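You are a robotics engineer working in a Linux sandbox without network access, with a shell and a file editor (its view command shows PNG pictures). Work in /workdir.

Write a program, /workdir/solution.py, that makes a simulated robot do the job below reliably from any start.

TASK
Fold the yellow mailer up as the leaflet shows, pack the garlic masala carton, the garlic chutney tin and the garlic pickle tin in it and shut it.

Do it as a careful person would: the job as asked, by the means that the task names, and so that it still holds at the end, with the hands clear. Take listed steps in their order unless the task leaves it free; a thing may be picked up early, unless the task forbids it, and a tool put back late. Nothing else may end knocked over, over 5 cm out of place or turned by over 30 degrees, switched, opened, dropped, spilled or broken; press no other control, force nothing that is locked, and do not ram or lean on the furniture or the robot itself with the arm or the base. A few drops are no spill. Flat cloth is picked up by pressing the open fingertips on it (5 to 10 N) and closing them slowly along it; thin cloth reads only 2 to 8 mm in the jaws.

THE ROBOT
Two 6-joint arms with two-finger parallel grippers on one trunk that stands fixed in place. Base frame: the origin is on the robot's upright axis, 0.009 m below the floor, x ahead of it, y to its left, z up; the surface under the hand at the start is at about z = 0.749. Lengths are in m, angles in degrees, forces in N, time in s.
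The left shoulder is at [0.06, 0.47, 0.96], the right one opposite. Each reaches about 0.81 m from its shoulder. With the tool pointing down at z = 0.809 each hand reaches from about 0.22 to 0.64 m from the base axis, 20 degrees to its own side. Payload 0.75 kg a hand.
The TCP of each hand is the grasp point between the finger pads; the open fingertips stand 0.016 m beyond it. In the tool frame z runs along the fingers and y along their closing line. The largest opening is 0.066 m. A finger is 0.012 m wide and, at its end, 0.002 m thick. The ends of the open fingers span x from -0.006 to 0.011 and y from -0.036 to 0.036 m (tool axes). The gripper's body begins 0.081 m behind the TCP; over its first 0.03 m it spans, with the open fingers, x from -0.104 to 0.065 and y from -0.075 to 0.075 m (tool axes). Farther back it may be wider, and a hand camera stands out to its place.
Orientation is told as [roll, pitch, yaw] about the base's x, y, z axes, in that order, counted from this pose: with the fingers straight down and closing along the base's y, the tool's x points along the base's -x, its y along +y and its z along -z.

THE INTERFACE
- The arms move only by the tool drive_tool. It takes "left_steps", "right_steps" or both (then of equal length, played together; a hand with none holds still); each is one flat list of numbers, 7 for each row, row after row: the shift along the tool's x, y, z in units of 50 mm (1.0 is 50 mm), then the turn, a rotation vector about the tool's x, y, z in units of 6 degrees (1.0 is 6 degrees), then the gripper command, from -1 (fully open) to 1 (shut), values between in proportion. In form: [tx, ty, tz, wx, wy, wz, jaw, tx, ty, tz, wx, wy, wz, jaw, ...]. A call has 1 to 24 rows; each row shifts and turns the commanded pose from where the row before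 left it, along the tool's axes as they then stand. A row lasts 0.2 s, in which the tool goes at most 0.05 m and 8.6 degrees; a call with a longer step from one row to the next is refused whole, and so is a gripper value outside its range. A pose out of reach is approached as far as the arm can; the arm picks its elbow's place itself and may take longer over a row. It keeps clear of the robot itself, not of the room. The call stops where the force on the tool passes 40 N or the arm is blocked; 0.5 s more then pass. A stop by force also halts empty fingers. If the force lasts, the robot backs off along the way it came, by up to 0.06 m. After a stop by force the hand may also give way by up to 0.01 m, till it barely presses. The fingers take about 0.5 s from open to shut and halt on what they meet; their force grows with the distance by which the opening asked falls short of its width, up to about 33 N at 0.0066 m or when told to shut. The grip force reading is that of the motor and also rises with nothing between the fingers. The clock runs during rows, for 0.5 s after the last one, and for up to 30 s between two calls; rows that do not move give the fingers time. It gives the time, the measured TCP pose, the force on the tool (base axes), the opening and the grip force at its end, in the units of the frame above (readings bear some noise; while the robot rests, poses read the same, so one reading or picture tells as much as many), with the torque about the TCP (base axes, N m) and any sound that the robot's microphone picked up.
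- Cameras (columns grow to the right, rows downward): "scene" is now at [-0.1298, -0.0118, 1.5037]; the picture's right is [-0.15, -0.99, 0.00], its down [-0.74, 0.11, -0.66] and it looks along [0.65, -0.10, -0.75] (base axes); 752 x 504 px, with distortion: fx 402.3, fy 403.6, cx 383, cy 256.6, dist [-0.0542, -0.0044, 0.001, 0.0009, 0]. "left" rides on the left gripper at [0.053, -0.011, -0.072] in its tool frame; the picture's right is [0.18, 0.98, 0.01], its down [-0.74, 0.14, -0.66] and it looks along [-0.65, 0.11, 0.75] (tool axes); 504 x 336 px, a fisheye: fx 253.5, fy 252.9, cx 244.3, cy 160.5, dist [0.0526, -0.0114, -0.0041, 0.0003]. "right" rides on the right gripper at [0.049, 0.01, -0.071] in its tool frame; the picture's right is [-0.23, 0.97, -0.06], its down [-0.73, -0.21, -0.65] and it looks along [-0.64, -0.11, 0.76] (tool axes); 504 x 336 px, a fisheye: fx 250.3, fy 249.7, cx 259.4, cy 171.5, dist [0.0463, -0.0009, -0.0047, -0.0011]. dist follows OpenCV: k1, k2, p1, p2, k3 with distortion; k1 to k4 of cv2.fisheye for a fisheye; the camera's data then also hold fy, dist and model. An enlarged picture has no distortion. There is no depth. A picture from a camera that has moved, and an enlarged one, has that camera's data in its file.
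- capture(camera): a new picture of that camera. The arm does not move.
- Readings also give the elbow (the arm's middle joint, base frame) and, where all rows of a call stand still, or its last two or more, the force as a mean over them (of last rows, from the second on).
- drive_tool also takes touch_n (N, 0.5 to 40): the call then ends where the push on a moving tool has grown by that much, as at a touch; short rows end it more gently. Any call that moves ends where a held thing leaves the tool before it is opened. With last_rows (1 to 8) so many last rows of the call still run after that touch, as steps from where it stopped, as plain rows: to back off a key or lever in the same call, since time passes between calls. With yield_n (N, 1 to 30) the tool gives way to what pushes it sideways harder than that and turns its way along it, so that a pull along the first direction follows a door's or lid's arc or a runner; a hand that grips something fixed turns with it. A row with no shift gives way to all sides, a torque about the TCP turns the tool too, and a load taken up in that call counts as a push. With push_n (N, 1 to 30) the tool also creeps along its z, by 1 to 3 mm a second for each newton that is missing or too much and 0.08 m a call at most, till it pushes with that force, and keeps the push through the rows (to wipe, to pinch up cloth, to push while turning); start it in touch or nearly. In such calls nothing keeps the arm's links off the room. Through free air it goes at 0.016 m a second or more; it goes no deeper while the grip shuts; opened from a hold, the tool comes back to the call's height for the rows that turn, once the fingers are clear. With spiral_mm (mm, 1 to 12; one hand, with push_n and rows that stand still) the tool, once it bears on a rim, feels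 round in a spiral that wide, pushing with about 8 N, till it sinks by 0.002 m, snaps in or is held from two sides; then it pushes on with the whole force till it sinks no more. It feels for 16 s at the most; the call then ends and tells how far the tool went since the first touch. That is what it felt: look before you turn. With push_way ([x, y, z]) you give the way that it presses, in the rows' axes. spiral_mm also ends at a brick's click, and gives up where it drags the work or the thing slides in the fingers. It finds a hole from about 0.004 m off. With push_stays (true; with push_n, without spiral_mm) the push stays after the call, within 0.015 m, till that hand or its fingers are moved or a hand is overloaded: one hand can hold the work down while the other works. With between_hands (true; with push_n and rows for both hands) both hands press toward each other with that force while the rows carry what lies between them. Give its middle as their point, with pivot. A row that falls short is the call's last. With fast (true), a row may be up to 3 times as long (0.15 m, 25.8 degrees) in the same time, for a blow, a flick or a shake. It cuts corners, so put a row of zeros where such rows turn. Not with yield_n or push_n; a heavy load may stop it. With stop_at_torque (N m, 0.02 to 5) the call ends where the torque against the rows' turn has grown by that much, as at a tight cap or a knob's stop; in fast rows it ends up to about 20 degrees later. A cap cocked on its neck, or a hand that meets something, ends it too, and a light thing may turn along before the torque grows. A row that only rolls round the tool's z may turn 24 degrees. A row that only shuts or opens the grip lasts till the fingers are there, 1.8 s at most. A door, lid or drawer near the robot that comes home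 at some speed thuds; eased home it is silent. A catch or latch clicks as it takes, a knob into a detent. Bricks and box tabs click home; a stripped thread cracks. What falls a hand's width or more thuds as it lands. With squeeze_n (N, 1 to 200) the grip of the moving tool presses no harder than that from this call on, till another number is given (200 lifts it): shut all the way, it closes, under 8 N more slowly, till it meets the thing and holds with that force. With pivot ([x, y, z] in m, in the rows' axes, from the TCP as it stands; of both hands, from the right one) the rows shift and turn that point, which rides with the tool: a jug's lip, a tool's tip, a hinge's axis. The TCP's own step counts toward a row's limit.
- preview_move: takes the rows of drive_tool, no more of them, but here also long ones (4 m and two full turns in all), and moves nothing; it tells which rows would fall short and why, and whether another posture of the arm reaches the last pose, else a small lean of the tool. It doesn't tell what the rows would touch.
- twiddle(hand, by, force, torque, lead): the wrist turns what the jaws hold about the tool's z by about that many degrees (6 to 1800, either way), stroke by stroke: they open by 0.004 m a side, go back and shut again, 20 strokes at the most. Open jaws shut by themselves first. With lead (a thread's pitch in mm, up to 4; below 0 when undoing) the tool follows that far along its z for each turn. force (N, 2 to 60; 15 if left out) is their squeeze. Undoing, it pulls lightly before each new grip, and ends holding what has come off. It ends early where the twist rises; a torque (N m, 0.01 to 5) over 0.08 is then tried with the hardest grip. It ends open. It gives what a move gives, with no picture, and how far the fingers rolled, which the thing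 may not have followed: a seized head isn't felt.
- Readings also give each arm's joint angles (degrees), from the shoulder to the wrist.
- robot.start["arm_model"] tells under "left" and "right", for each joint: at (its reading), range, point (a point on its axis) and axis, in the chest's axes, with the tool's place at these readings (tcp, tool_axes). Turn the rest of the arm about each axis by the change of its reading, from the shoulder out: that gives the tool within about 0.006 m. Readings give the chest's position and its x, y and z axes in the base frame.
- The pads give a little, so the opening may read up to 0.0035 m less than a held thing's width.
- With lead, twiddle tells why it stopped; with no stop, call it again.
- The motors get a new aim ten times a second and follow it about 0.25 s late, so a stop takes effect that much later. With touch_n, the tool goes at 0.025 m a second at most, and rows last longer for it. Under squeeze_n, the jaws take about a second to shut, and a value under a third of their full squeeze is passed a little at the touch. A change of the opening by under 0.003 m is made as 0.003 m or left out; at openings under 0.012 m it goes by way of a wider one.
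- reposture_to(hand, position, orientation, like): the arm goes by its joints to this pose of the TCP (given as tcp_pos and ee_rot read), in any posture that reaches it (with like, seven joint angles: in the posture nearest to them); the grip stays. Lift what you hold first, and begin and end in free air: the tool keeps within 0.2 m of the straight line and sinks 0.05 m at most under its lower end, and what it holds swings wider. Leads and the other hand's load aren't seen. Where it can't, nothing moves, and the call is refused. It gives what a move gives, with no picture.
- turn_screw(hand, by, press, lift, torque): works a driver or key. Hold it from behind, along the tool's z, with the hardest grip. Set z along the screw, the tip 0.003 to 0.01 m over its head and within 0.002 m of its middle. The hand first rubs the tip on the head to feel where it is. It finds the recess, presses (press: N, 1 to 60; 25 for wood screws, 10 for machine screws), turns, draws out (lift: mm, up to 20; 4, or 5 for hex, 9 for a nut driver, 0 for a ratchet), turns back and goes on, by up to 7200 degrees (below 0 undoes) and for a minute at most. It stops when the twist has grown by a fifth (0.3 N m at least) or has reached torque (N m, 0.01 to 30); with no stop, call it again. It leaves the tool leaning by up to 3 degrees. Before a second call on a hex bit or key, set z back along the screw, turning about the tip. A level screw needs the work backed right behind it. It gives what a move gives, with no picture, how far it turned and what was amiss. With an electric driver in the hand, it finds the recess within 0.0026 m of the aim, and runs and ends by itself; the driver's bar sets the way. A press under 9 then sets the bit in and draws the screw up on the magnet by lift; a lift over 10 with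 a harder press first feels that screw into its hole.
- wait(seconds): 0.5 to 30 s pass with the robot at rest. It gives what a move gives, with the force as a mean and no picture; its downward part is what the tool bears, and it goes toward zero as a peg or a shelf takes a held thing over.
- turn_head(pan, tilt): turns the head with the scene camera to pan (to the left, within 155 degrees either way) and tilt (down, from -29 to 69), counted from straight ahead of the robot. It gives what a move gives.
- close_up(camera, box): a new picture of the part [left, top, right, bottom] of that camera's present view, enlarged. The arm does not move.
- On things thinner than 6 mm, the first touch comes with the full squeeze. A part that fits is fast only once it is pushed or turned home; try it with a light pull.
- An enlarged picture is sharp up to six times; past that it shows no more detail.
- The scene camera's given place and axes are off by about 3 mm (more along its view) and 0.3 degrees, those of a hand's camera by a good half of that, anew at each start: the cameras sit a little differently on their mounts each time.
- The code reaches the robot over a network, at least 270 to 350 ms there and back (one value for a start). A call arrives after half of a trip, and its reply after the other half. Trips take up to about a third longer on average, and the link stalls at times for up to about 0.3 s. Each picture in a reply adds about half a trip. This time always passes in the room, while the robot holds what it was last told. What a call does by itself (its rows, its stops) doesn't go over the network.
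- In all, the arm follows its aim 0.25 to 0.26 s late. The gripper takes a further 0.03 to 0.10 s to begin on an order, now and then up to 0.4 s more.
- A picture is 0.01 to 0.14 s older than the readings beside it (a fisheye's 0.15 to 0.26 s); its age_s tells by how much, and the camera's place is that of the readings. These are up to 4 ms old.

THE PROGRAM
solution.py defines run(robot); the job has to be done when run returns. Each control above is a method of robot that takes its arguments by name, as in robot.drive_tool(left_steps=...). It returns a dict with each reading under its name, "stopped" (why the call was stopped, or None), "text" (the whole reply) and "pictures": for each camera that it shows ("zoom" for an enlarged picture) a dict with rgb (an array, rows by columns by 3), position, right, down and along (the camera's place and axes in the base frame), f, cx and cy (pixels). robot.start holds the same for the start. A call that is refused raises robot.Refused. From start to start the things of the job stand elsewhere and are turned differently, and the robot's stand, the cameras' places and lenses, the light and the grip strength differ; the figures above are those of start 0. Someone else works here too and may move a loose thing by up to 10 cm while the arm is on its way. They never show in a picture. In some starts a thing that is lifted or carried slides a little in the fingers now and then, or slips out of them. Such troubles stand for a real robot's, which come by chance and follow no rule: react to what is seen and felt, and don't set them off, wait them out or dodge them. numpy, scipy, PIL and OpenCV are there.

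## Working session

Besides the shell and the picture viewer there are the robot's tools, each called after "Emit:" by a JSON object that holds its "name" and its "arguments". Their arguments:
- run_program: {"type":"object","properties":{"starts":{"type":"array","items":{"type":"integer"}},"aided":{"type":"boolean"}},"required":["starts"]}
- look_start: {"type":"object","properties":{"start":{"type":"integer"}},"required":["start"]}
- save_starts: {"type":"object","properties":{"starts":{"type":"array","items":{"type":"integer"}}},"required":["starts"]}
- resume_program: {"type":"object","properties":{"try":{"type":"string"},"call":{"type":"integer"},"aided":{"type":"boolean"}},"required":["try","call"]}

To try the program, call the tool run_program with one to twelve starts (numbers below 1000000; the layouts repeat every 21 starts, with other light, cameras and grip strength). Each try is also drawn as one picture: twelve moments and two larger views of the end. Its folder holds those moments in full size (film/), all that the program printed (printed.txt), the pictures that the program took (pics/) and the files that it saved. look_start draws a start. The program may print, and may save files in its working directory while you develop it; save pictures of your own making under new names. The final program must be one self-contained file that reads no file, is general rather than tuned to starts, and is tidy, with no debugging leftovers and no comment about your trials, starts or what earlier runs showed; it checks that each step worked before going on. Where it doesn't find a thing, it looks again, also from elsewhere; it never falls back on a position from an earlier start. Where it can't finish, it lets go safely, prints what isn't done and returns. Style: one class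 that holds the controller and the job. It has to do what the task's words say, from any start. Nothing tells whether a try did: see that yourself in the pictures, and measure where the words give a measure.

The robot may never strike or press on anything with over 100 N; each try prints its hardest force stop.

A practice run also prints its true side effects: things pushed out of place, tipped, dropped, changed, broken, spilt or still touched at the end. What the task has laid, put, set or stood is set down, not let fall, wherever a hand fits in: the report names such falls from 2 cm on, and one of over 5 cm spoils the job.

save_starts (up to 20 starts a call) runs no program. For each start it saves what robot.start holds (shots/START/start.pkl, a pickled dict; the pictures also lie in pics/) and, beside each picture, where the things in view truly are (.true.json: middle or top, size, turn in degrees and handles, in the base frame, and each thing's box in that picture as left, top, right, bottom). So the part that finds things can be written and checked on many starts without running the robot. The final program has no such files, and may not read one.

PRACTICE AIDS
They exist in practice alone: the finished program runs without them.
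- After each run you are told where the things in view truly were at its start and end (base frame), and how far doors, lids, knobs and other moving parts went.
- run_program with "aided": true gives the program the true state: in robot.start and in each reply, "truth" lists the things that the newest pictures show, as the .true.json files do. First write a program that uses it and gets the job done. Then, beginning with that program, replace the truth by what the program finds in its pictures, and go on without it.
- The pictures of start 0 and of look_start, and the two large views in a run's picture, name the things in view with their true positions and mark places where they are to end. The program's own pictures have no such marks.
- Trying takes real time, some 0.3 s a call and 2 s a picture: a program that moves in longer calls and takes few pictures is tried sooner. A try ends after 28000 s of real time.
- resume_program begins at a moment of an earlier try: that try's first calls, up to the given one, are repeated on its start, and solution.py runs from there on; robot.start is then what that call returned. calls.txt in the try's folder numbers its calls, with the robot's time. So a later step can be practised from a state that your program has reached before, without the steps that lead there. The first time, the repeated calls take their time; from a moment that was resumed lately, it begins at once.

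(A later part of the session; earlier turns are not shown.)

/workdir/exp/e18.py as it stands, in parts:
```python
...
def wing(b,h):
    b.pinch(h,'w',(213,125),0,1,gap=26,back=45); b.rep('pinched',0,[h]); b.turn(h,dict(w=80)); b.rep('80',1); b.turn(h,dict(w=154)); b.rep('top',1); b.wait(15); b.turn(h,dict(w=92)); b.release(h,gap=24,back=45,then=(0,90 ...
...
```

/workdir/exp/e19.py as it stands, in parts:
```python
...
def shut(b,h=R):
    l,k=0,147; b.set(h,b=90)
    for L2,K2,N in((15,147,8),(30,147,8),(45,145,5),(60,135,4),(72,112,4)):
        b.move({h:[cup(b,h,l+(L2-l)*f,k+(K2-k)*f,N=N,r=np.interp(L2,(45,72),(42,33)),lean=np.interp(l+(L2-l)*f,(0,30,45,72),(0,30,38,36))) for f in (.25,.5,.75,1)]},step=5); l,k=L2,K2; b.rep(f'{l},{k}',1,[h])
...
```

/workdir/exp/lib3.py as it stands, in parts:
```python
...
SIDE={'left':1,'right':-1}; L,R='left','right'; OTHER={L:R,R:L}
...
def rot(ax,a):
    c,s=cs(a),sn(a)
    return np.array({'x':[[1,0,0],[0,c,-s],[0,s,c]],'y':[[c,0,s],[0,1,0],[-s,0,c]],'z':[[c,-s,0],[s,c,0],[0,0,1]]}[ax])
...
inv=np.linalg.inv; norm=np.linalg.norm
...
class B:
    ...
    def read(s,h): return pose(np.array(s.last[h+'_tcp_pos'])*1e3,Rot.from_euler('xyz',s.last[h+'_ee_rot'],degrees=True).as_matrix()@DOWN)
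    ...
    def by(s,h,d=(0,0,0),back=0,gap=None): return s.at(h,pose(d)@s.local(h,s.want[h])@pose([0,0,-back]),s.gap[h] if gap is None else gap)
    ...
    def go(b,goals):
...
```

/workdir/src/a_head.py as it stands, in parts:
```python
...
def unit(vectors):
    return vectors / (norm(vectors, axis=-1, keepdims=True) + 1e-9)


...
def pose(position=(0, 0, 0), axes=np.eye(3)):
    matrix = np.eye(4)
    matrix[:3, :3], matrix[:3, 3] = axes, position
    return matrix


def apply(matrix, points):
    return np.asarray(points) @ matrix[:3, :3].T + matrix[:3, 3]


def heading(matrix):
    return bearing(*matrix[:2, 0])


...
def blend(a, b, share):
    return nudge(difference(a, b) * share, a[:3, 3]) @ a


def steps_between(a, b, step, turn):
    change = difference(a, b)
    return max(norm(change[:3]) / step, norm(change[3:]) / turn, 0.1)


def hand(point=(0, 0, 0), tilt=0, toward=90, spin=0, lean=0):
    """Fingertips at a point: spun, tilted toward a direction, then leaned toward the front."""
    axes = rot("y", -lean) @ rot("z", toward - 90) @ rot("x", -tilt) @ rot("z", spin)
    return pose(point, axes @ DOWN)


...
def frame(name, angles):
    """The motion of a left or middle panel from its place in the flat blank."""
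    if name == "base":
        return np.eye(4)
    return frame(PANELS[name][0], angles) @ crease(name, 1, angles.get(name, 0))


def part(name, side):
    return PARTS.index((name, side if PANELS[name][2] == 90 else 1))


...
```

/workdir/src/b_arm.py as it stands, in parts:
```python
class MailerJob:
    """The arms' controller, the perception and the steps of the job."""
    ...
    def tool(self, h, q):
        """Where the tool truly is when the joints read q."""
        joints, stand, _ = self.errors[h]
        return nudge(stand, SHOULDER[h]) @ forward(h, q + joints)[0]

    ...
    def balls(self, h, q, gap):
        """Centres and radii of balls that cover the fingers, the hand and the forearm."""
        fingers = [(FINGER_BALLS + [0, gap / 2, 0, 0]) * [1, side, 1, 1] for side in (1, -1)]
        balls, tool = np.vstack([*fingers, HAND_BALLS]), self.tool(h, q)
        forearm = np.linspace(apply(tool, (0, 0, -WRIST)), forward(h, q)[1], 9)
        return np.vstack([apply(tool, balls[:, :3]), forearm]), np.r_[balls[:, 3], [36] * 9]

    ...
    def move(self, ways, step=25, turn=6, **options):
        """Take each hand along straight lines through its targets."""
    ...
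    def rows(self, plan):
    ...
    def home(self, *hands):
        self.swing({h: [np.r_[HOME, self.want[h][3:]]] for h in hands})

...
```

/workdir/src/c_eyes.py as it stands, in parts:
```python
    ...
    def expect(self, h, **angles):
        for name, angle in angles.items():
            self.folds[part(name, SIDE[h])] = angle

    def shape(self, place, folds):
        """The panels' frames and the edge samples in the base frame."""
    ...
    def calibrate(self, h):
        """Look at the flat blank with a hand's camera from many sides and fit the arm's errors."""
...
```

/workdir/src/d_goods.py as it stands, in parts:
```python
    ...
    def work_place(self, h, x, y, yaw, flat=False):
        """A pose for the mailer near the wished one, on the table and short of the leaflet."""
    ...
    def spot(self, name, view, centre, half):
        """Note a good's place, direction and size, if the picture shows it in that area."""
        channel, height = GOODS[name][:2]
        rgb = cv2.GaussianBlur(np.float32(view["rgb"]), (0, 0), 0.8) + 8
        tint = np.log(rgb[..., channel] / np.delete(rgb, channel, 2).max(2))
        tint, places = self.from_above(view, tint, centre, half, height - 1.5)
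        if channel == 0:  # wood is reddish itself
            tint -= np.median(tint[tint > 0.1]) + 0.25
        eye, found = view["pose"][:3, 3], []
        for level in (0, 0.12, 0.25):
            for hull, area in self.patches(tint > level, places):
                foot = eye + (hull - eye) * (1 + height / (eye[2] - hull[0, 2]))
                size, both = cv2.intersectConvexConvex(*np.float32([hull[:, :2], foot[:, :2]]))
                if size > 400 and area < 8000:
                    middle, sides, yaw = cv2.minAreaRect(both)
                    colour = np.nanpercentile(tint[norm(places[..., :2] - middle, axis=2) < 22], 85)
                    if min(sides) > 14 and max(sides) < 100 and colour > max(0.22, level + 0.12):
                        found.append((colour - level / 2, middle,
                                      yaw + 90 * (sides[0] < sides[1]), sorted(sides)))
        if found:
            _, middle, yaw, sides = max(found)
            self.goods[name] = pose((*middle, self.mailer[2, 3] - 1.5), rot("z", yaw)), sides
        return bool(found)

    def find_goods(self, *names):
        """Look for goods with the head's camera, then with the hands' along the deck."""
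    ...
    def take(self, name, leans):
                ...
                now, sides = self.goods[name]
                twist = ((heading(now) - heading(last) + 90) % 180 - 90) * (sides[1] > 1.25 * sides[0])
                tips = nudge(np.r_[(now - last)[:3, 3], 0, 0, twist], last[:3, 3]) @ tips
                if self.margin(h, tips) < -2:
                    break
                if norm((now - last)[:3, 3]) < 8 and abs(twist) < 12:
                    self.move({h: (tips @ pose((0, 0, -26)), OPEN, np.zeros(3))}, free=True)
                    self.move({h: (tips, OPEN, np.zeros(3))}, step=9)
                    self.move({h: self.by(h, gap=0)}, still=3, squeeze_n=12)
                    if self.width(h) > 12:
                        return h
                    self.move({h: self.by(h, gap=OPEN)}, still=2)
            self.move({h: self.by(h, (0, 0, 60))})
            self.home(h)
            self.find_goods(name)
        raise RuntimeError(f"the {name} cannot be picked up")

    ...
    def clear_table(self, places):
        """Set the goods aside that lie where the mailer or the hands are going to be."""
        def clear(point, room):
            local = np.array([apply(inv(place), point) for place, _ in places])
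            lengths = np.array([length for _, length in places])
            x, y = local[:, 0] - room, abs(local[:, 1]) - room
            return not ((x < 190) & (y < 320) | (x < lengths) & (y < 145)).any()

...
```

```bash
cd /workdir && df -h . | tail -1 && cat > src/e_fold.py <<'E'
    # ------------------------------------------------------------------ moves on the card

    def hold(self, h, x=0, y=153, z=0, tilt=27, gap=56, force=8):
        """Hold the mailer down with the tips of the open fingers."""
        def at(height, out=0, push=0):
            tips = hand((x - out / 10, y + out, z + height), tilt, spin=-90)
            return self.at(h, tips, gap, (0, 0, -push))

        for _ in range(5):
            self.go(h, at(125 - z, 200 - y))
            if self.look():
                self.move({h: [at(100 - z, 8), at(25)]}, free=True)
                self.move({h: at(11)}, free=True)
                self.move({h: [at(4), at(4, 0, force)]}, step=3)
                if self.look():
                    return
                self.leave(h)
        raise RuntimeError("the mailer does not stay under the hand")

    def leave(self, h):
        """Take a hand up off the mailer and out to its own side."""
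        _, y, z = apply(inv(self.mailer), self.tips(h)[:3, 3])
        up, out = max(25, 90 - z), max(30, 215 - y * SIDE[h])
        self.move({h: self.by(h, (0, 0, 10))}, step=5)
        self.move({h: [self.by(h, (0, 0, up)), self.by(h, (-10, out, up + 40))]})

    def grab_wall(self, h):
        """Hold the finished tray by a side wall."""
        def at(shift, gap=34, push=0):
            return self.at(h, hand(np.add((-40, 94.7, 42), shift), lean=30), gap, (0, 0, -push))

        for _ in range(5):
            self.go(h, at((-10, 70, 80)))
            if self.look():
                self.move({h: at((-10, 0, 40))}, free=True)
                self.move({h: at(0)})
                self.move({h: at(0, 0)}, still=3, squeeze_n=200)
                if 6 < self.width(h) < 13:
                    self.move({h: at(0, 0, 8)})
                    return self.look()
                self.free_wall(h)
        raise RuntimeError("the tray's wall cannot be grasped")

    def free_wall(self, h):
        self.move({h: self.by(h)})
        self.move({h: self.by(h, gap=30)}, still=2)
        self.move({h: [self.by(h, (-12, 0, 40)), self.by(h, (-10, 140, 80))]})

    def lift_edge(self, h, name, x, y, radius, top):
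        """Bend a flat panel up by the friction of the shut fingers on its free edge."""
        def at(angle, out, up, push=0):
            point = (x, y + radius * cos(angle) + out, radius * sin(angle) + up)
            return self.at(h, hand(point, 7), 0, (0, -push, 0))

        for depth, push in ((3.5, 3), (4.5, 3), (3, 3.5), (5, 2.5), (2, 3), (6, 3.5)):
            start = max(0, self.angles(h)[name])
            self.go(h, at(0, 25, 70))
            self.move({h: at(0, 10, 20)}, free=True, squeeze_n=200)
            self.move({h: at(0, 9, 5)}, free=True)
            self.move({h: at(0, 9, -depth)}, step=3)
            landed = apply(self.tool(h, self.joints(h)), TIP)[2] - self.mailer[2, 3]
            self.move({h: at(0, 2, landed - 1.5, push * (start < 4))}, step=2)
            self.move({h: at(0, 2 - 10 * (start >= 4), landed + 4, push * (start < 4))}, step=1)
            self.move({h: [at(angle, -8, 0) if start >= 4 else
                           at(angle, 2, landed, push * np.interp(angle, (20, 60), (1, 0.6)))
                           for angle in np.linspace(0, top, 6)[1:]]}, step=3)
            self.move({h: [at(top / 2, 4, 0), at(top / 2, 25, 5), at(top / 2, 45, 55)]}, step=12)
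            self.look(h, **{name: (0, 60)})
            if self.angles(h)[name] > 17:
                return
        raise RuntimeError(f"the {h} {name} does not come up off the table")

    def pinch(self, h, name, point, toward, bend=1, spin=0, gap=40, back=50, **angles):
        """Take a panel by its faces, coming along its plane; angles bend it as the jaws shut."""
        grip, angles = hand((*point, 0), 90, toward, spin), {**self.angles(h), **angles}
        now, held = frame(name, self.angles(h)) @ grip, frame(name, angles) @ grip

        def at(off, up=0, opening=gap):
            x, y, z = apply(now, (0, 0, -off))
            z = up + max(z, 4 + abs(held[2, 1]) * gap / 2)
            return self.at(h, pose((x, y, z), held[:3, :3]), opening)

        self.go(h, at(back + 15, 25), bend)
        self.move({h: at(back)}, free=True)
        self.move({h: [at(25), at(0)]}, step=14)
        self.move({h: at(0, 0, 8)}, still=1, squeeze_n=200)
        self.move({h: self.at(h, held)}, still=2)
        self.pinched[h] = name, grip
        if self.has_card(h):
            self.expect(h, **angles)
        return self.has_card(h)

    def has_card(self, h):
        return 0.8 < self.width(h) < 6

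    def turn(self, h, mailer=None, hold=0, **goal):
        """Bend creases to these angles by the pinched panel, and slide the mailer to a pose."""
        if not self.has_card(h):
            return
        (name, grip), start = self.pinched[h], self.angles(h)
        mailer = self.mailer if mailer is None else mailer
        count = np.ceil(max([steps_between(self.mailer, mailer, 12, 4),
                             *(abs(goal[key] - start[key]) / 5 for key in goal)]))
        way = []
        for share in np.arange(1, count + 1) / count:
            angles = {key: a + (goal.get(key, a) - a) * share for key, a in start.items()}
            way.append(self.at(h, frame(name, angles) @ grip,
                               mailer=blend(self.mailer, mailer, share)))
        self.move({h: way}, step=12, turn=8)
        self.mailer = mailer
        self.expect(h, **goal)
        if hold:
            self.wait(hold)

    def release(self, h, gap=30, back=60, away=(0, 40, 50)):
        self.move({h: self.by(h, gap=gap)}, still=1)
        self.move({h: self.by(h, (0, 0, 8), back)}, step=15)
        self.move({h: self.by(h, away)})

    def relocate(self, place, near=(25, 8)):
        """Slide the mailer to a pose, unless it is near it: by a side wall, or else by a wing."""
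        for _ in range(3):
            if steps_between(self.mailer, place, *near) < 1:
                return
            h = RIGHT if heading(self.mailer) + heading(place) > self.mailer[1, 3] / 3 else LEFT
            if self.angles(h)["inner"] > 70:
                self.grab_wall(h)
                tips = inv(self.mailer) @ self.tips(h)
                self.move({h: [(blend(self.mailer, place, share) @ tips, 0, np.zeros(3))
                               for share in (0, 0.5, 1)]}, step=10, turn=3)
                self.mailer = place
                self.free_wall(h)
            else:
                self.pinch(h, "wing", (205, 120), 30, gap=30)
                self.turn(h, place)
                self.release(h, away=(0, 90, 20))
            self.look()

    # ------------------------------------------------------------------ the steps of the job

    def survey(self):
        """Find the mailer, the table and the leaflet, and calibrate both arms on the blank."""
        self.home(LEFT, RIGHT)
        self.find_blank()
        self.find_table()
        self.find_leaflet()
        for h in SIDE:
            self.calibrate(h)

    def wall_hands(self):
        """The hands for the back and the front wall: each works where the table is deepest."""
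        return (RIGHT, LEFT) if heading(self.table) > 0 else (LEFT, RIGHT)

    def make_room(self):
        first, second = self.wall_hands()
        self.find_goods(*GOODS)
        self.clear_table([(self.mailer, 300), (self.work_place(first, 340, 20, 5, True), 300),
                          (self.work_place(second, 395, 40, -16), 0),
                          (self.work_place(second, 345, 0, 0), 0)])

    def raise_wall(self, wall):
        """Fold the back or the front wall up, with one of its ears as a handle."""
        ahead, ear = (1 if wall == "back" else -1), wall + "_ear"
        h, other = self.wall_hands()[::ahead]
        places = [self.work_place(h, 340, 20, 5, True),
                  self.work_place(self.wall_hands()[1], 395, 70, -24), self.work_place(h, 345, 0, 0)]
        start, end = places[:2] if wall == "back" else places[1:]
        for _ in range(4):
            if wall == "front":
                self.relocate(start)
                self.hold(other, -8, tilt=14)
            elif self.angles(h)[wall] < 10:
                near = apply(self.mailer, (90, 90 * SIDE[other], 0))[0] < 285
                self.hold(other, *((160, 70) if near else (90, 90)))
            else:
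                self.hold(other)
            if self.angles(h)[wall] + self.angles(h)[ear] < 17:
                self.lift_edge(h, ear, 88 * ahead, 95, 56, 60)
            now = self.angles(h)
            raised = {wall: max(now[wall], 4.5 + 4.5 * ahead),
                      ear: max(now[ear], 49.5 - 4.5 * ahead - 0.6 * now[wall])}
            self.pinch(h, ear, (103 * ahead, 120), 96 - 36 * ahead, -ahead, **raised)
            self.leave(other)
            self.home(other)
            if wall == "back":
                self.turn(h, start)
            self.turn(h, **{wall: 70, ear: 20})
            self.turn(h, **{wall: 110, ear: 0})
            self.turn(h, **{wall: 140, ear: -24})
            self.turn(h, end)
            self.turn(h, hold=15, **{wall: 148})
            self.turn(h, **{wall: 86, ear: 5})
            self.release(h)
            self.look(h, **{wall: (0, 100)})
            if self.angles(h)[wall] > 72:
                return
        raise RuntimeError(f"the {wall} wall does not stay up")

    def fold_ears(self, h):
        self.relocate(self.work_place(h, 345, 0, 0))
        self.hold(OTHER[h])
        for ear in ("back_ear", "front_ear"):
            for top in (136, 142, 148):
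                wall = self.angles(h)["back"]
                if ear == "back_ear":
                    self.pinch(h, ear, (101, 128), 58, -1, back=55)
                    self.turn(h, back_ear=40)
                    self.turn(h, back_ear=70, back=min(wall, 75))
                else:
                    self.pinch(h, ear, (-101, 125), 180, back=40)
                self.turn(h, hold=15, **{ear: top})
                self.turn(h, **{ear: 82})
                self.turn(h, back=wall)
                self.release(h, back=35, away=(-10, 50, 50))
                self.look(h, **{ear: (-8, 100)})
                if self.angles(h)[ear] > 68:
                    break
            else:
                raise RuntimeError(f"the {h} {ear} does not stay folded in")
        self.leave(OTHER[h])

    def crease_side(self, h):
        """Soften the creases at the foot and the top of an outer wall."""
        self.relocate(self.work_place(h, 345, 0, 0))
        self.hold(OTHER[h], -15, 44, tilt=12, gap=28, force=10)
        for _ in range(4):
            now = self.angles(h)
            if 2 * now["outer"] + now["top"] + now["inner"] < 17:
                self.lift_edge(h, "top", 0, 165, 63, 76)
            now = self.angles(h)
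            self.pinch(h, "inner", (-5, 210), 104, back=45, top=max(now["top"], 42 - now["outer"]))
            self.turn(h, outer=45, top=30)
            self.turn(h, hold=10, outer=92, top=5)
            self.turn(h, outer=55, top=22)
            self.release(h, back=35, away=(0, 60, 20))
            self.look(h, outer=(0, 80), top=(0, 60))
            if self.angles(h)["outer"] > 35:
                return
        raise RuntimeError(f"the {h} outer wall does not come up")

    def gather(self, h):
        """Draw the front and the back wall upright, by pressing on the ears of one side."""
        now = self.angles(h)

        def at(share, up, push=0):
            angles = {**now, **{wall: now[wall] + (91 - now[wall]) * share
                                for wall in ("back", "front")}}
            ends = []
            for ear, ahead in (("back_ear", 1), ("front_ear", -1)):
                rim = np.array([(ahead * np.interp(y, (95, 127, 151), (121.5, 119, 106)), y, 0)
                                for y in range(100, 150)])
                nearest = abs(apply(frame(ear, now), rim)[:, 0] - 33 * ahead).argmin()
                ends.append(apply(frame(ear, angles), rim[nearest]))
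            y = unit(ends[0] - ends[1])
            x = unit(np.cross(y, [0, -sin(5), -cos(5)]))
            tips = pose(np.mean(ends, 0) + [0, 0, up], np.c_[x, y, np.cross(x, y)])
            return self.at(h, tips, norm(ends[0] - ends[1]) - 2, (0, 0, -push))

        self.move({h: at(0, 30)}, free=True)
        self.move({h: at(0, 10)}, free=True)
        self.move({h: [at(0, 1), at(0, -2, 8)]}, step=3)
        for share in (0.5, 1):
            self.move({h: at(share, -3, 8)}, still=1)

    def rolling(self, h, outer, curl, push=0, shift=(0, 0, 0)):
        """The target at which the leading finger lies on a side wall that is rolled so far."""
        top, slope = min(90, 0.85 * curl), outer + curl
        panel = frame("inner", {"outer": outer, "top": top, "inner": curl - top})
        tilt = np.interp(slope, (90, 150, 185, 230), (30, 26, 24, 0))
        point = apply(panel, (-16, np.interp(slope, (150, 200), (210, 216)), -2))
        if slope < 73:
            point = apply(panel, (-16, 228, -1.5)) + [0, 1 - 18 * cos(73), -18 * sin(73)]
        gap = min(62, (102 - point[1]) / cos(tilt)) if slope > 175 else 62
        force = push * np.array([0, -sin(max(slope, 73)) * (slope < 180), cos(max(slope, 73))])
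        return self.at(h, hand(point + shift, tilt, lean=15) @ pose((0, gap / 2, 0)), gap, force)

    def roll_side(self, h):
        """Roll a side wall up and in over the ears, till its tabs click into the base."""
        def at(z, gap=0, push=0, y=94.7):
            return self.at(h, hand((-16, y, z), lean=15), gap, (0, 0, -push))

        other, clicks = OTHER[h], self.clicks
        self.move({other: [self.by(other, (0, 0, 12)), self.by(other, (0, 0, 90))]}, step=20)
        if self.angles(other)["inner"] > 70:
            self.hold(other, -15, 95, 62.5, tilt=14, gap=40, force=6)
        else:
            self.look()
            self.gather(other)
        now = self.angles(h)
        start = now["outer"], now["top"] + now["inner"], 0
        self.go(h, self.rolling(h, *start, (0, 40, 50)))
        self.move({h: self.rolling(h, *start, (0, 25, 0))}, free=True)
        stages = [start, (72, 48, 1), (84, 68, 1.5), (88, 88, 2), (89, 105, 3), (90, 125, 3),
                  (90, 145, 2), (90, 168, 0)]
        self.move({h: [self.rolling(h, *stage) for a, b in zip(stages, stages[1:])
                       for stage in np.linspace(a, b, 4)]}, step=6)
        self.expect(h, outer=90, top=85, inner=95, back=89, front=89, back_ear=90, front_ear=90)
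        for _ in range(3):
            for _ in range(4):
                self.move({h: at(20)}, still=3, squeeze_n=200)
                flat = self.width(h) < 11
                self.move({h: at(12, 0, 10)}, step=2)
                if flat or self.clicks >= clicks + 2:
                    break
            self.move({h: at(18)}, step=3)
            self.move({h: at(18, 26)}, still=2)
            self.move({h: at(80, 26)})
            self.move({h: at(80)}, still=1, free=True)
            self.move({h: [at(68), at(62.5, 0, 17)]}, step=3)
            self.move({h: at(80)}, step=6)
            if self.clicks >= clicks + 2:
                self.expect(h, top=90, inner=90)
                self.leave(h)
                self.leave(other)
                return self.look()
            self.move({h: [at(80, 50, y=80), at(40, 50, y=80), at(20, 26, y=89)]}, step=6)
        raise RuntimeError(f"the {h} inner wall's tabs do not click home")

    def fold_wing(self, h):
        self.relocate(self.work_place(RIGHT, 362, 0, -7 * (1 - SIDE[h])), (16, 5))
        self.grab_wall(OTHER[h])
        for top in (152, 156, 160):
            self.pinch(h, "wing", (213, 125), 0, gap=26, back=45)
            self.turn(h, hold=15, wing=top)
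            self.turn(h, wing=90)
            self.release(h, gap=24, back=45, away=(0, 110, 20))
            self.look(h, flap=(-24, 12), wing=(0, 110))
            if self.angles(h)["wing"] > 80:
                break
        else:
            raise RuntimeError(f"the {h} wing does not stay folded in")
        if h == LEFT:
            self.free_wall(RIGHT)

    def fold_flap(self):
        for _ in range(3):
            self.pinch(RIGHT, "flap", (287, 45), 48, spin=180, gap=30)
            self.turn(RIGHT, hold=10, flap=100)
            self.turn(RIGHT, flap=56)
            self.release(RIGHT, gap=24, away=(0, 50, 50))
            self.look(flap=(-20, 80))
            if self.angles(RIGHT)["flap"] > 40:
                return
        raise RuntimeError("the tuck flap does not stay bent")

    def cupping(self, lid, flap, radius, lean, slack=0, push=0, up=0):
        """The target at which one finger lies on the tuck flap and the other behind the lid."""
        angles = {"back": 90, "lid": lid, "flap": flap}
        point = apply(frame("flap", angles), (244.8 + radius, 0, -1.5))
        gap = min(OPEN, (radius * sin(flap) + 1.5 - 1.5 * cos(flap) + slack) / cos(lid - lean))
        tips = pose(point, rot("y", -lean)) @ hand((gap / 2, 0, up), 15, spin=-90)
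        return self.at(RIGHT, tips, gap, (0, 0, -push))

    def pressing(self, lid, lean=0, gap=60, push=3):
        """The target at which the fingertips lie on the lid near its front edge."""
        point = apply(frame("lid", {"back": 90, "lid": lid}), (210, 0, -1.5))
        tips = pose(point, rot("y", -lean)) @ hand((-gap / 2, 0, 0), 15, spin=-90)
        return self.at(RIGHT, tips, gap, (0, 0, -push))

    def shut_lid(self):
        """Squeeze the flap against the lid, lower both into the tray and press the lid home."""
        def cup(*stages):
            self.move({RIGHT: [self.cupping(*stage) for a, b in zip(stages, stages[1:])
                               for stage in np.linspace(a, b, 5)]}, step=4)

        lid, flap = self.angles(RIGHT)["lid"], self.angles(RIGHT)["flap"]
        self.go(RIGHT, self.at(RIGHT, hand((0, 200, 250), 15, spin=-90), 60))
        for up in (30, 8):
            self.move({RIGHT: self.cupping(lid, flap, 46, lid, 20, 0, up)}, free=True)
        cup((lid, flap, 46, lid, 14, 0), (0, 75, 46, 0, 10, 1), (0, 95, 46, 0, 5, 3),
            (0, 115, 44, 0, 3, 4), (0, 132, 42, 0, 0, 3), (0, 147, 42, 0, 0, 0))
        self.free_wall(LEFT)
        cup((0, 147, 42, 0, 0, 4), (15, 147, 42, 15, 0, 8), (30, 147, 42, 30, 0, 8),
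            (45, 145, 42, 38, 0, 5), (60, 135, 37, 37, 0, 4), (72, 112, 33, 36, 0, 4))
        self.move({RIGHT: [self.pressing(74, 20, 48), self.pressing(77)]}, step=4, turn=4)
        for _ in range(3):
            self.move({RIGHT: [self.pressing(84, push=4), self.pressing(90, push=6),
                               self.pressing(91, push=14)]}, step=3, still=5)
            self.leave(RIGHT)
            self.wait(5)
            self.expect(RIGHT, lid=90, flap=90)
            self.look(lid=(30, 94))
            if self.angles(RIGHT)["lid"] > 86:
                return
            self.move({RIGHT: self.pressing(self.angles(RIGHT)["lid"] - 25, push=0)}, free=True)
        raise RuntimeError("the lid does not stay shut")

    def steps(self):
        first, second = self.wall_hands()
        return [("setting the goods aside", self.make_room),
                *((f"raising the {wall} wall", self.raise_wall, wall) for wall in ("back", "front")),
                *((f"folding the {h} ears in", self.fold_ears, h) for h in (second, first)),
                *(step for h in (first, second)
                  for step in ((f"raising the {h} outer wall", self.crease_side, h),
                               (f"rolling the {h} inner wall in", self.roll_side, h))),
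                *((f"packing the {name}", self.pack, name) for name in GOODS),
                *((f"folding the {h} wing", self.fold_wing, h) for h in SIDE),
                ("folding the tuck flap", self.fold_flap),
                ("shutting the lid", self.shut_lid)]

    def let_go(self):
        """Open both hands a little and take them clear."""
        for h in SIDE:
            if norm(self.want[h][:3] - HOME) > 1:
                self.move({h: self.by(h, gap=min(OPEN, self.width(h) + 16))}, still=3)
                self.move({h: self.by(h, (0, 0, 10), 45)}, step=8)
                self.leave(h)
                self.home(h)

    def run(self):
        todo = [("the whole job",)]
        try:
            self.survey()
            todo = self.steps()
            while todo:
                _, step, *arguments = todo[0]
                step(*arguments)
                todo.pop(0)
        except (RuntimeError, self.robot.Refused) as trouble:
            print(f"Stopped: {trouble}. Not done: {', '.join(step[0] for step in todo)}.")
        try:
            self.let_go()
        except (RuntimeError, self.robot.Refused) as trouble:
            print(f"The hands are not clear: {trouble}.")


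def run(robot):
    MailerJob(robot).run()
E
python - <<'E'
s=open('/workdir/src/d_goods.py').read()
s=s.replace("colour = np.nanpercentile(tint[norm(places[..., :2] - middle, axis=2) < 22], 85)","colour = np.nanpercentile(tint[norm(places[..., :2] - middle, axis=2) < 35], 92)").replace("found.append((colour - level / 2, middle,","found.append((colour ** 2 * size, middle,")
open('/workdir/src/d_goods.py','w').write(s)
E
cat > tools/dry.py <<'E'
"""dry.py starts [step filter]: dry run of the job on saved layouts, with clearance checks."""
import sys,pickle,inspect,time
exec(compile(''.join(open(f'/workdir/src/{n}.py').read() for n in('a_head','b_arm','c_eyes','d_goods','e_fold')),'job','exec'))
np.set_printoptions(precision=0,suppress=True,linewidth=200)
LAY=pickle.load(open('/workdir/tools/layouts.pkl','rb'))
def box(x,y,z,d=16): return np.array(np.meshgrid(*[np.linspace(a,b,int((b-a)/d)+2) for a,b in(x,y,z)])).reshape(3,-1).T
BODY=dict(rail=np.vstack([box((-22,26),(-45,45),(-105,-74)),box((-14,16),(-75,75),(-105,-74))]),cam=box((40,62),(-20,20),(-83,-61)),d405=box((-108,-60),(-23,23),(-130,-88)),motor=box((-32,32),(-32,32),(-225,-110),32))
def fingers(g): return np.array([[x,s*(g/2+y),16-d] for d in np.linspace(22,72,5) for x in(-3-d*.38,8+d*.24) for y in(d*.09,min(1.5+d*.46,28)) for s in(1,-1)])
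POLY=[]
for n,sd in PARTS:
    p=np.array(PANELS[n][3],float)*[1,sd]
    if PANELS[n][2]!=90: p=np.vstack([p,p*[1,-1]])
    p=cv2.convexHull(np.float32(p))[:,0]; e=np.roll(p,-1,0)-p; m=unit(e[:,::-1]*[1,-1]); m*=np.sign(((p-p.mean(0))*m).sum(1))[:,None]; POLY.append((m,(p*m).sum(1)))
class Dry(MailerJob):
    t=0; W={}; mid=None; Refused=KeyError
    def __init__(s,i):
        s.start=pickle.load(open(f'/workdir/shots/{i}/start.pkl','rb')); s.live=False; super().__init__(s); s.live=True; s.L=LAY[i]; s.true=dict(s.L['goods']); s.held={}; s.W={}
    def joints(s,h): return s.want[h] if s.live else super().joints(h)
    def width(s,h): return s.true[s.held[h][0]][1][0] if h in s.held else s.gap[h] or 8.5
    def has_card(s,h): return True
    def reposture_to(s,**k): s.t+=3; return s.reply
    def wait(s,t): s.t+=t
    def picture(s,*a): s.t+=1
    def send(s,rows,still,o):
        n=max(map(len,rows.values()))+still; s.t+=n*.2+np.ceil(n/24); s.clicks+=2; return True
    def find_blank(s): s.__dict__.update({k:v for k,v in s.L.items() if k!='goods'})
    def find_table(s): pass
    def find_leaflet(s):
        if s.leaflet is None or abs(heading(s.leaflet))>40: s.leaflet=pose(s.mailer[:3,3],s.table[:3,:3])@pose([370,0,0])
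    def sighting(s,*a): s.t+=2; return 1
    def fit_errors(s,h,S): s.W['~'+h[0]]=len(S)
    def spot(s,n,*a): s.goods[n]=s.true[n]; s.cur=n; return True
    def look(s,h=LEFT,height=0,**u):
        s.t+=2
        if inspect.stack(0)[1].function=='lift_edge': s.expect(h,**{k:29 for k in u})
        return True
    def rake(s,h,n):
        p=s.true[n][0]; s.true[n]=(pose(-70*unit((p[:3,3]-SHOULDER[h])*[1,1,0]))@p,s.true[n][1]); s.W['RAKE '+n]=0; super().rake(h,n)
    def put_down(s,h):
        n,G=s.held.pop(h); p=s.tips(h)@G; p[2,3]=s.true[n][0][2,3]; s.true[n]=(p,s.true[n][1]); s.gap[h]=s.true[n][1][0]; super().put_down(h)
        if s.folds[1]==0: s.W[f'{n[0]}->{p[:2,3]}']=0
    def turn(s,h,mailer=None,hold=0,**g):
        f=s.folds.copy()
        for k,v in g.items(): f[part(k,SIDE[h])]=v
        s.mid=(s.mailer if mailer is None else mailer,f); super().turn(h,mailer,hold,**g); s.mid=None
    def play(s,plan,**o):
        if o.get('squeeze_n')==12: h=list(plan[0])[0]; s.held[h]=s.cur,inv(s.tips(h))@s.true[s.cur][0]
        st=[f.function for f in inspect.stack(0) if f.filename=='job' and f.function not in('move','swing','run')]; tag='.'.join(st[::-1][:3])
        def w(k,v,lim):
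            if v<lim: s.W[tag+' '+k]=min(s.W.get(tag+' '+k,1e9),round(float(v)))
        for i,row in enumerate(plan):
            f=(i+1)/len(plan); M,F=(blend(s.mailer,s.mid[0],f),s.folds+(s.mid[1]-s.folds)*f) if s.mid else (s.mailer,s.folds); P={}; B=inv(s.shape(M,F)[0]) if CARD else []
            for h in SIDE:
                q,g=row[h][:2] if h in row else (s.want[h],s.gap[h]); g=s.width(h) if h in s.held else g; T=s.tool(h,q); parts={k:apply(T,p) for k,p in {**BODY,'fing':fingers(g)}.items()}; P[h]=p=np.vstack(list(parts.values())); n=h[0]+' '
                if h in row:
                    w(n+'j2',70-q[1],3); w(n+'j3',q[2],20); w(n+'j5',min(126-q[4],q[4]+105),4); w(n+'roll',175-max(abs(q[3]),abs(q[5])),6)
                    if abs(q[3])>1: w(n+'sing',abs(q[4]),12)
                    w(n+'deck',np.maximum(p[:,0]-178,p[:,2]-833).min(),8); c,r=s.balls(h,q,g); w(n+'armdeck',((c[-9:,::2]-DECK).max(1)-30).min(),8)
                    if s.leaflet is not None: x,y,z=apply(inv(s.leaflet),p).T; w(n+'leaflet',np.maximum(.25*z-x,abs(y)-230).min(),10)
                elif not s.mid: continue
                for k,p in parts.items():
                    if k!='fing': w(n+k+' table',p[:,2].min()-M[2,3]+1.5,6)
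                    if 'take' not in tag and 'pack' not in tag and 'clear' not in tag:
                        for nm,(G,sz) in s.true.items(): w(n+k+' '+nm[:4],(abs(apply(inv(G),p))-[sz[1]/2,sz[0]/2,26]).max(1).min(),6)
                    if (k=='fing' and ('turn' in st or 'release' in st or 'pinch' in st)) or st[0] in('shut_lid','roll_side','relocate') and k=='fing' or 'shut_lid' in st and s.gap[LEFT]: continue
                    for (name,sd),b,(m,d) in zip(PARTS,B,POLY):
                        u=apply(b,p); w(f'{n}{k}-{"_lr"[sd]}{name}',np.maximum((u[:,:2]@m.T-d).max(1),abs(u[:,2])-1.5).min(),-1 if k=='fing' else 3)
            w('hands',norm(P[LEFT][::3,None]-P[RIGHT][::3],axis=2).min(),25)
CARD='card' in sys.argv
for i in eval(sys.argv[1]):
    d=Dry(i); d.run(); G={}
    for k,v in d.W.items(): G.setdefault(k.split(' ')[0],[]).append(' '.join(k.split(' ')[1:])+f' {v}')
    print(i,f'{d.t:.0f}s',d.wall_hands()[0][0],d.work_place(LEFT,345,0,0)[:2,3],' | '.join(k+' '+','.join(v) for k,v in G.items()),flush=True)
E
export OMP_NUM_THREADS=1; time python tools/dry.py [3] card
```

```text
/dev/vda        252G  2.0G   80G   3% /
Stopped: the right arm met something on its way. Not done: setting the goods aside, raising the back wall, raising the front wall, folding the right ears in, folding the left ears in, raising the left outer wall, rolling the left inner wall in, raising the right outer wall, rolling the right inner wall in, packing the pickle tin, packing the chutney tin, packing the masala carton, folding the left wing, folding the right wing, folding the tuck flap, shutting the lid.
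3 41s l [345.   0.] ~l  8 | ~r  8
real	0m1.453s
user	0m1.270s
sys	0m0.124s
```

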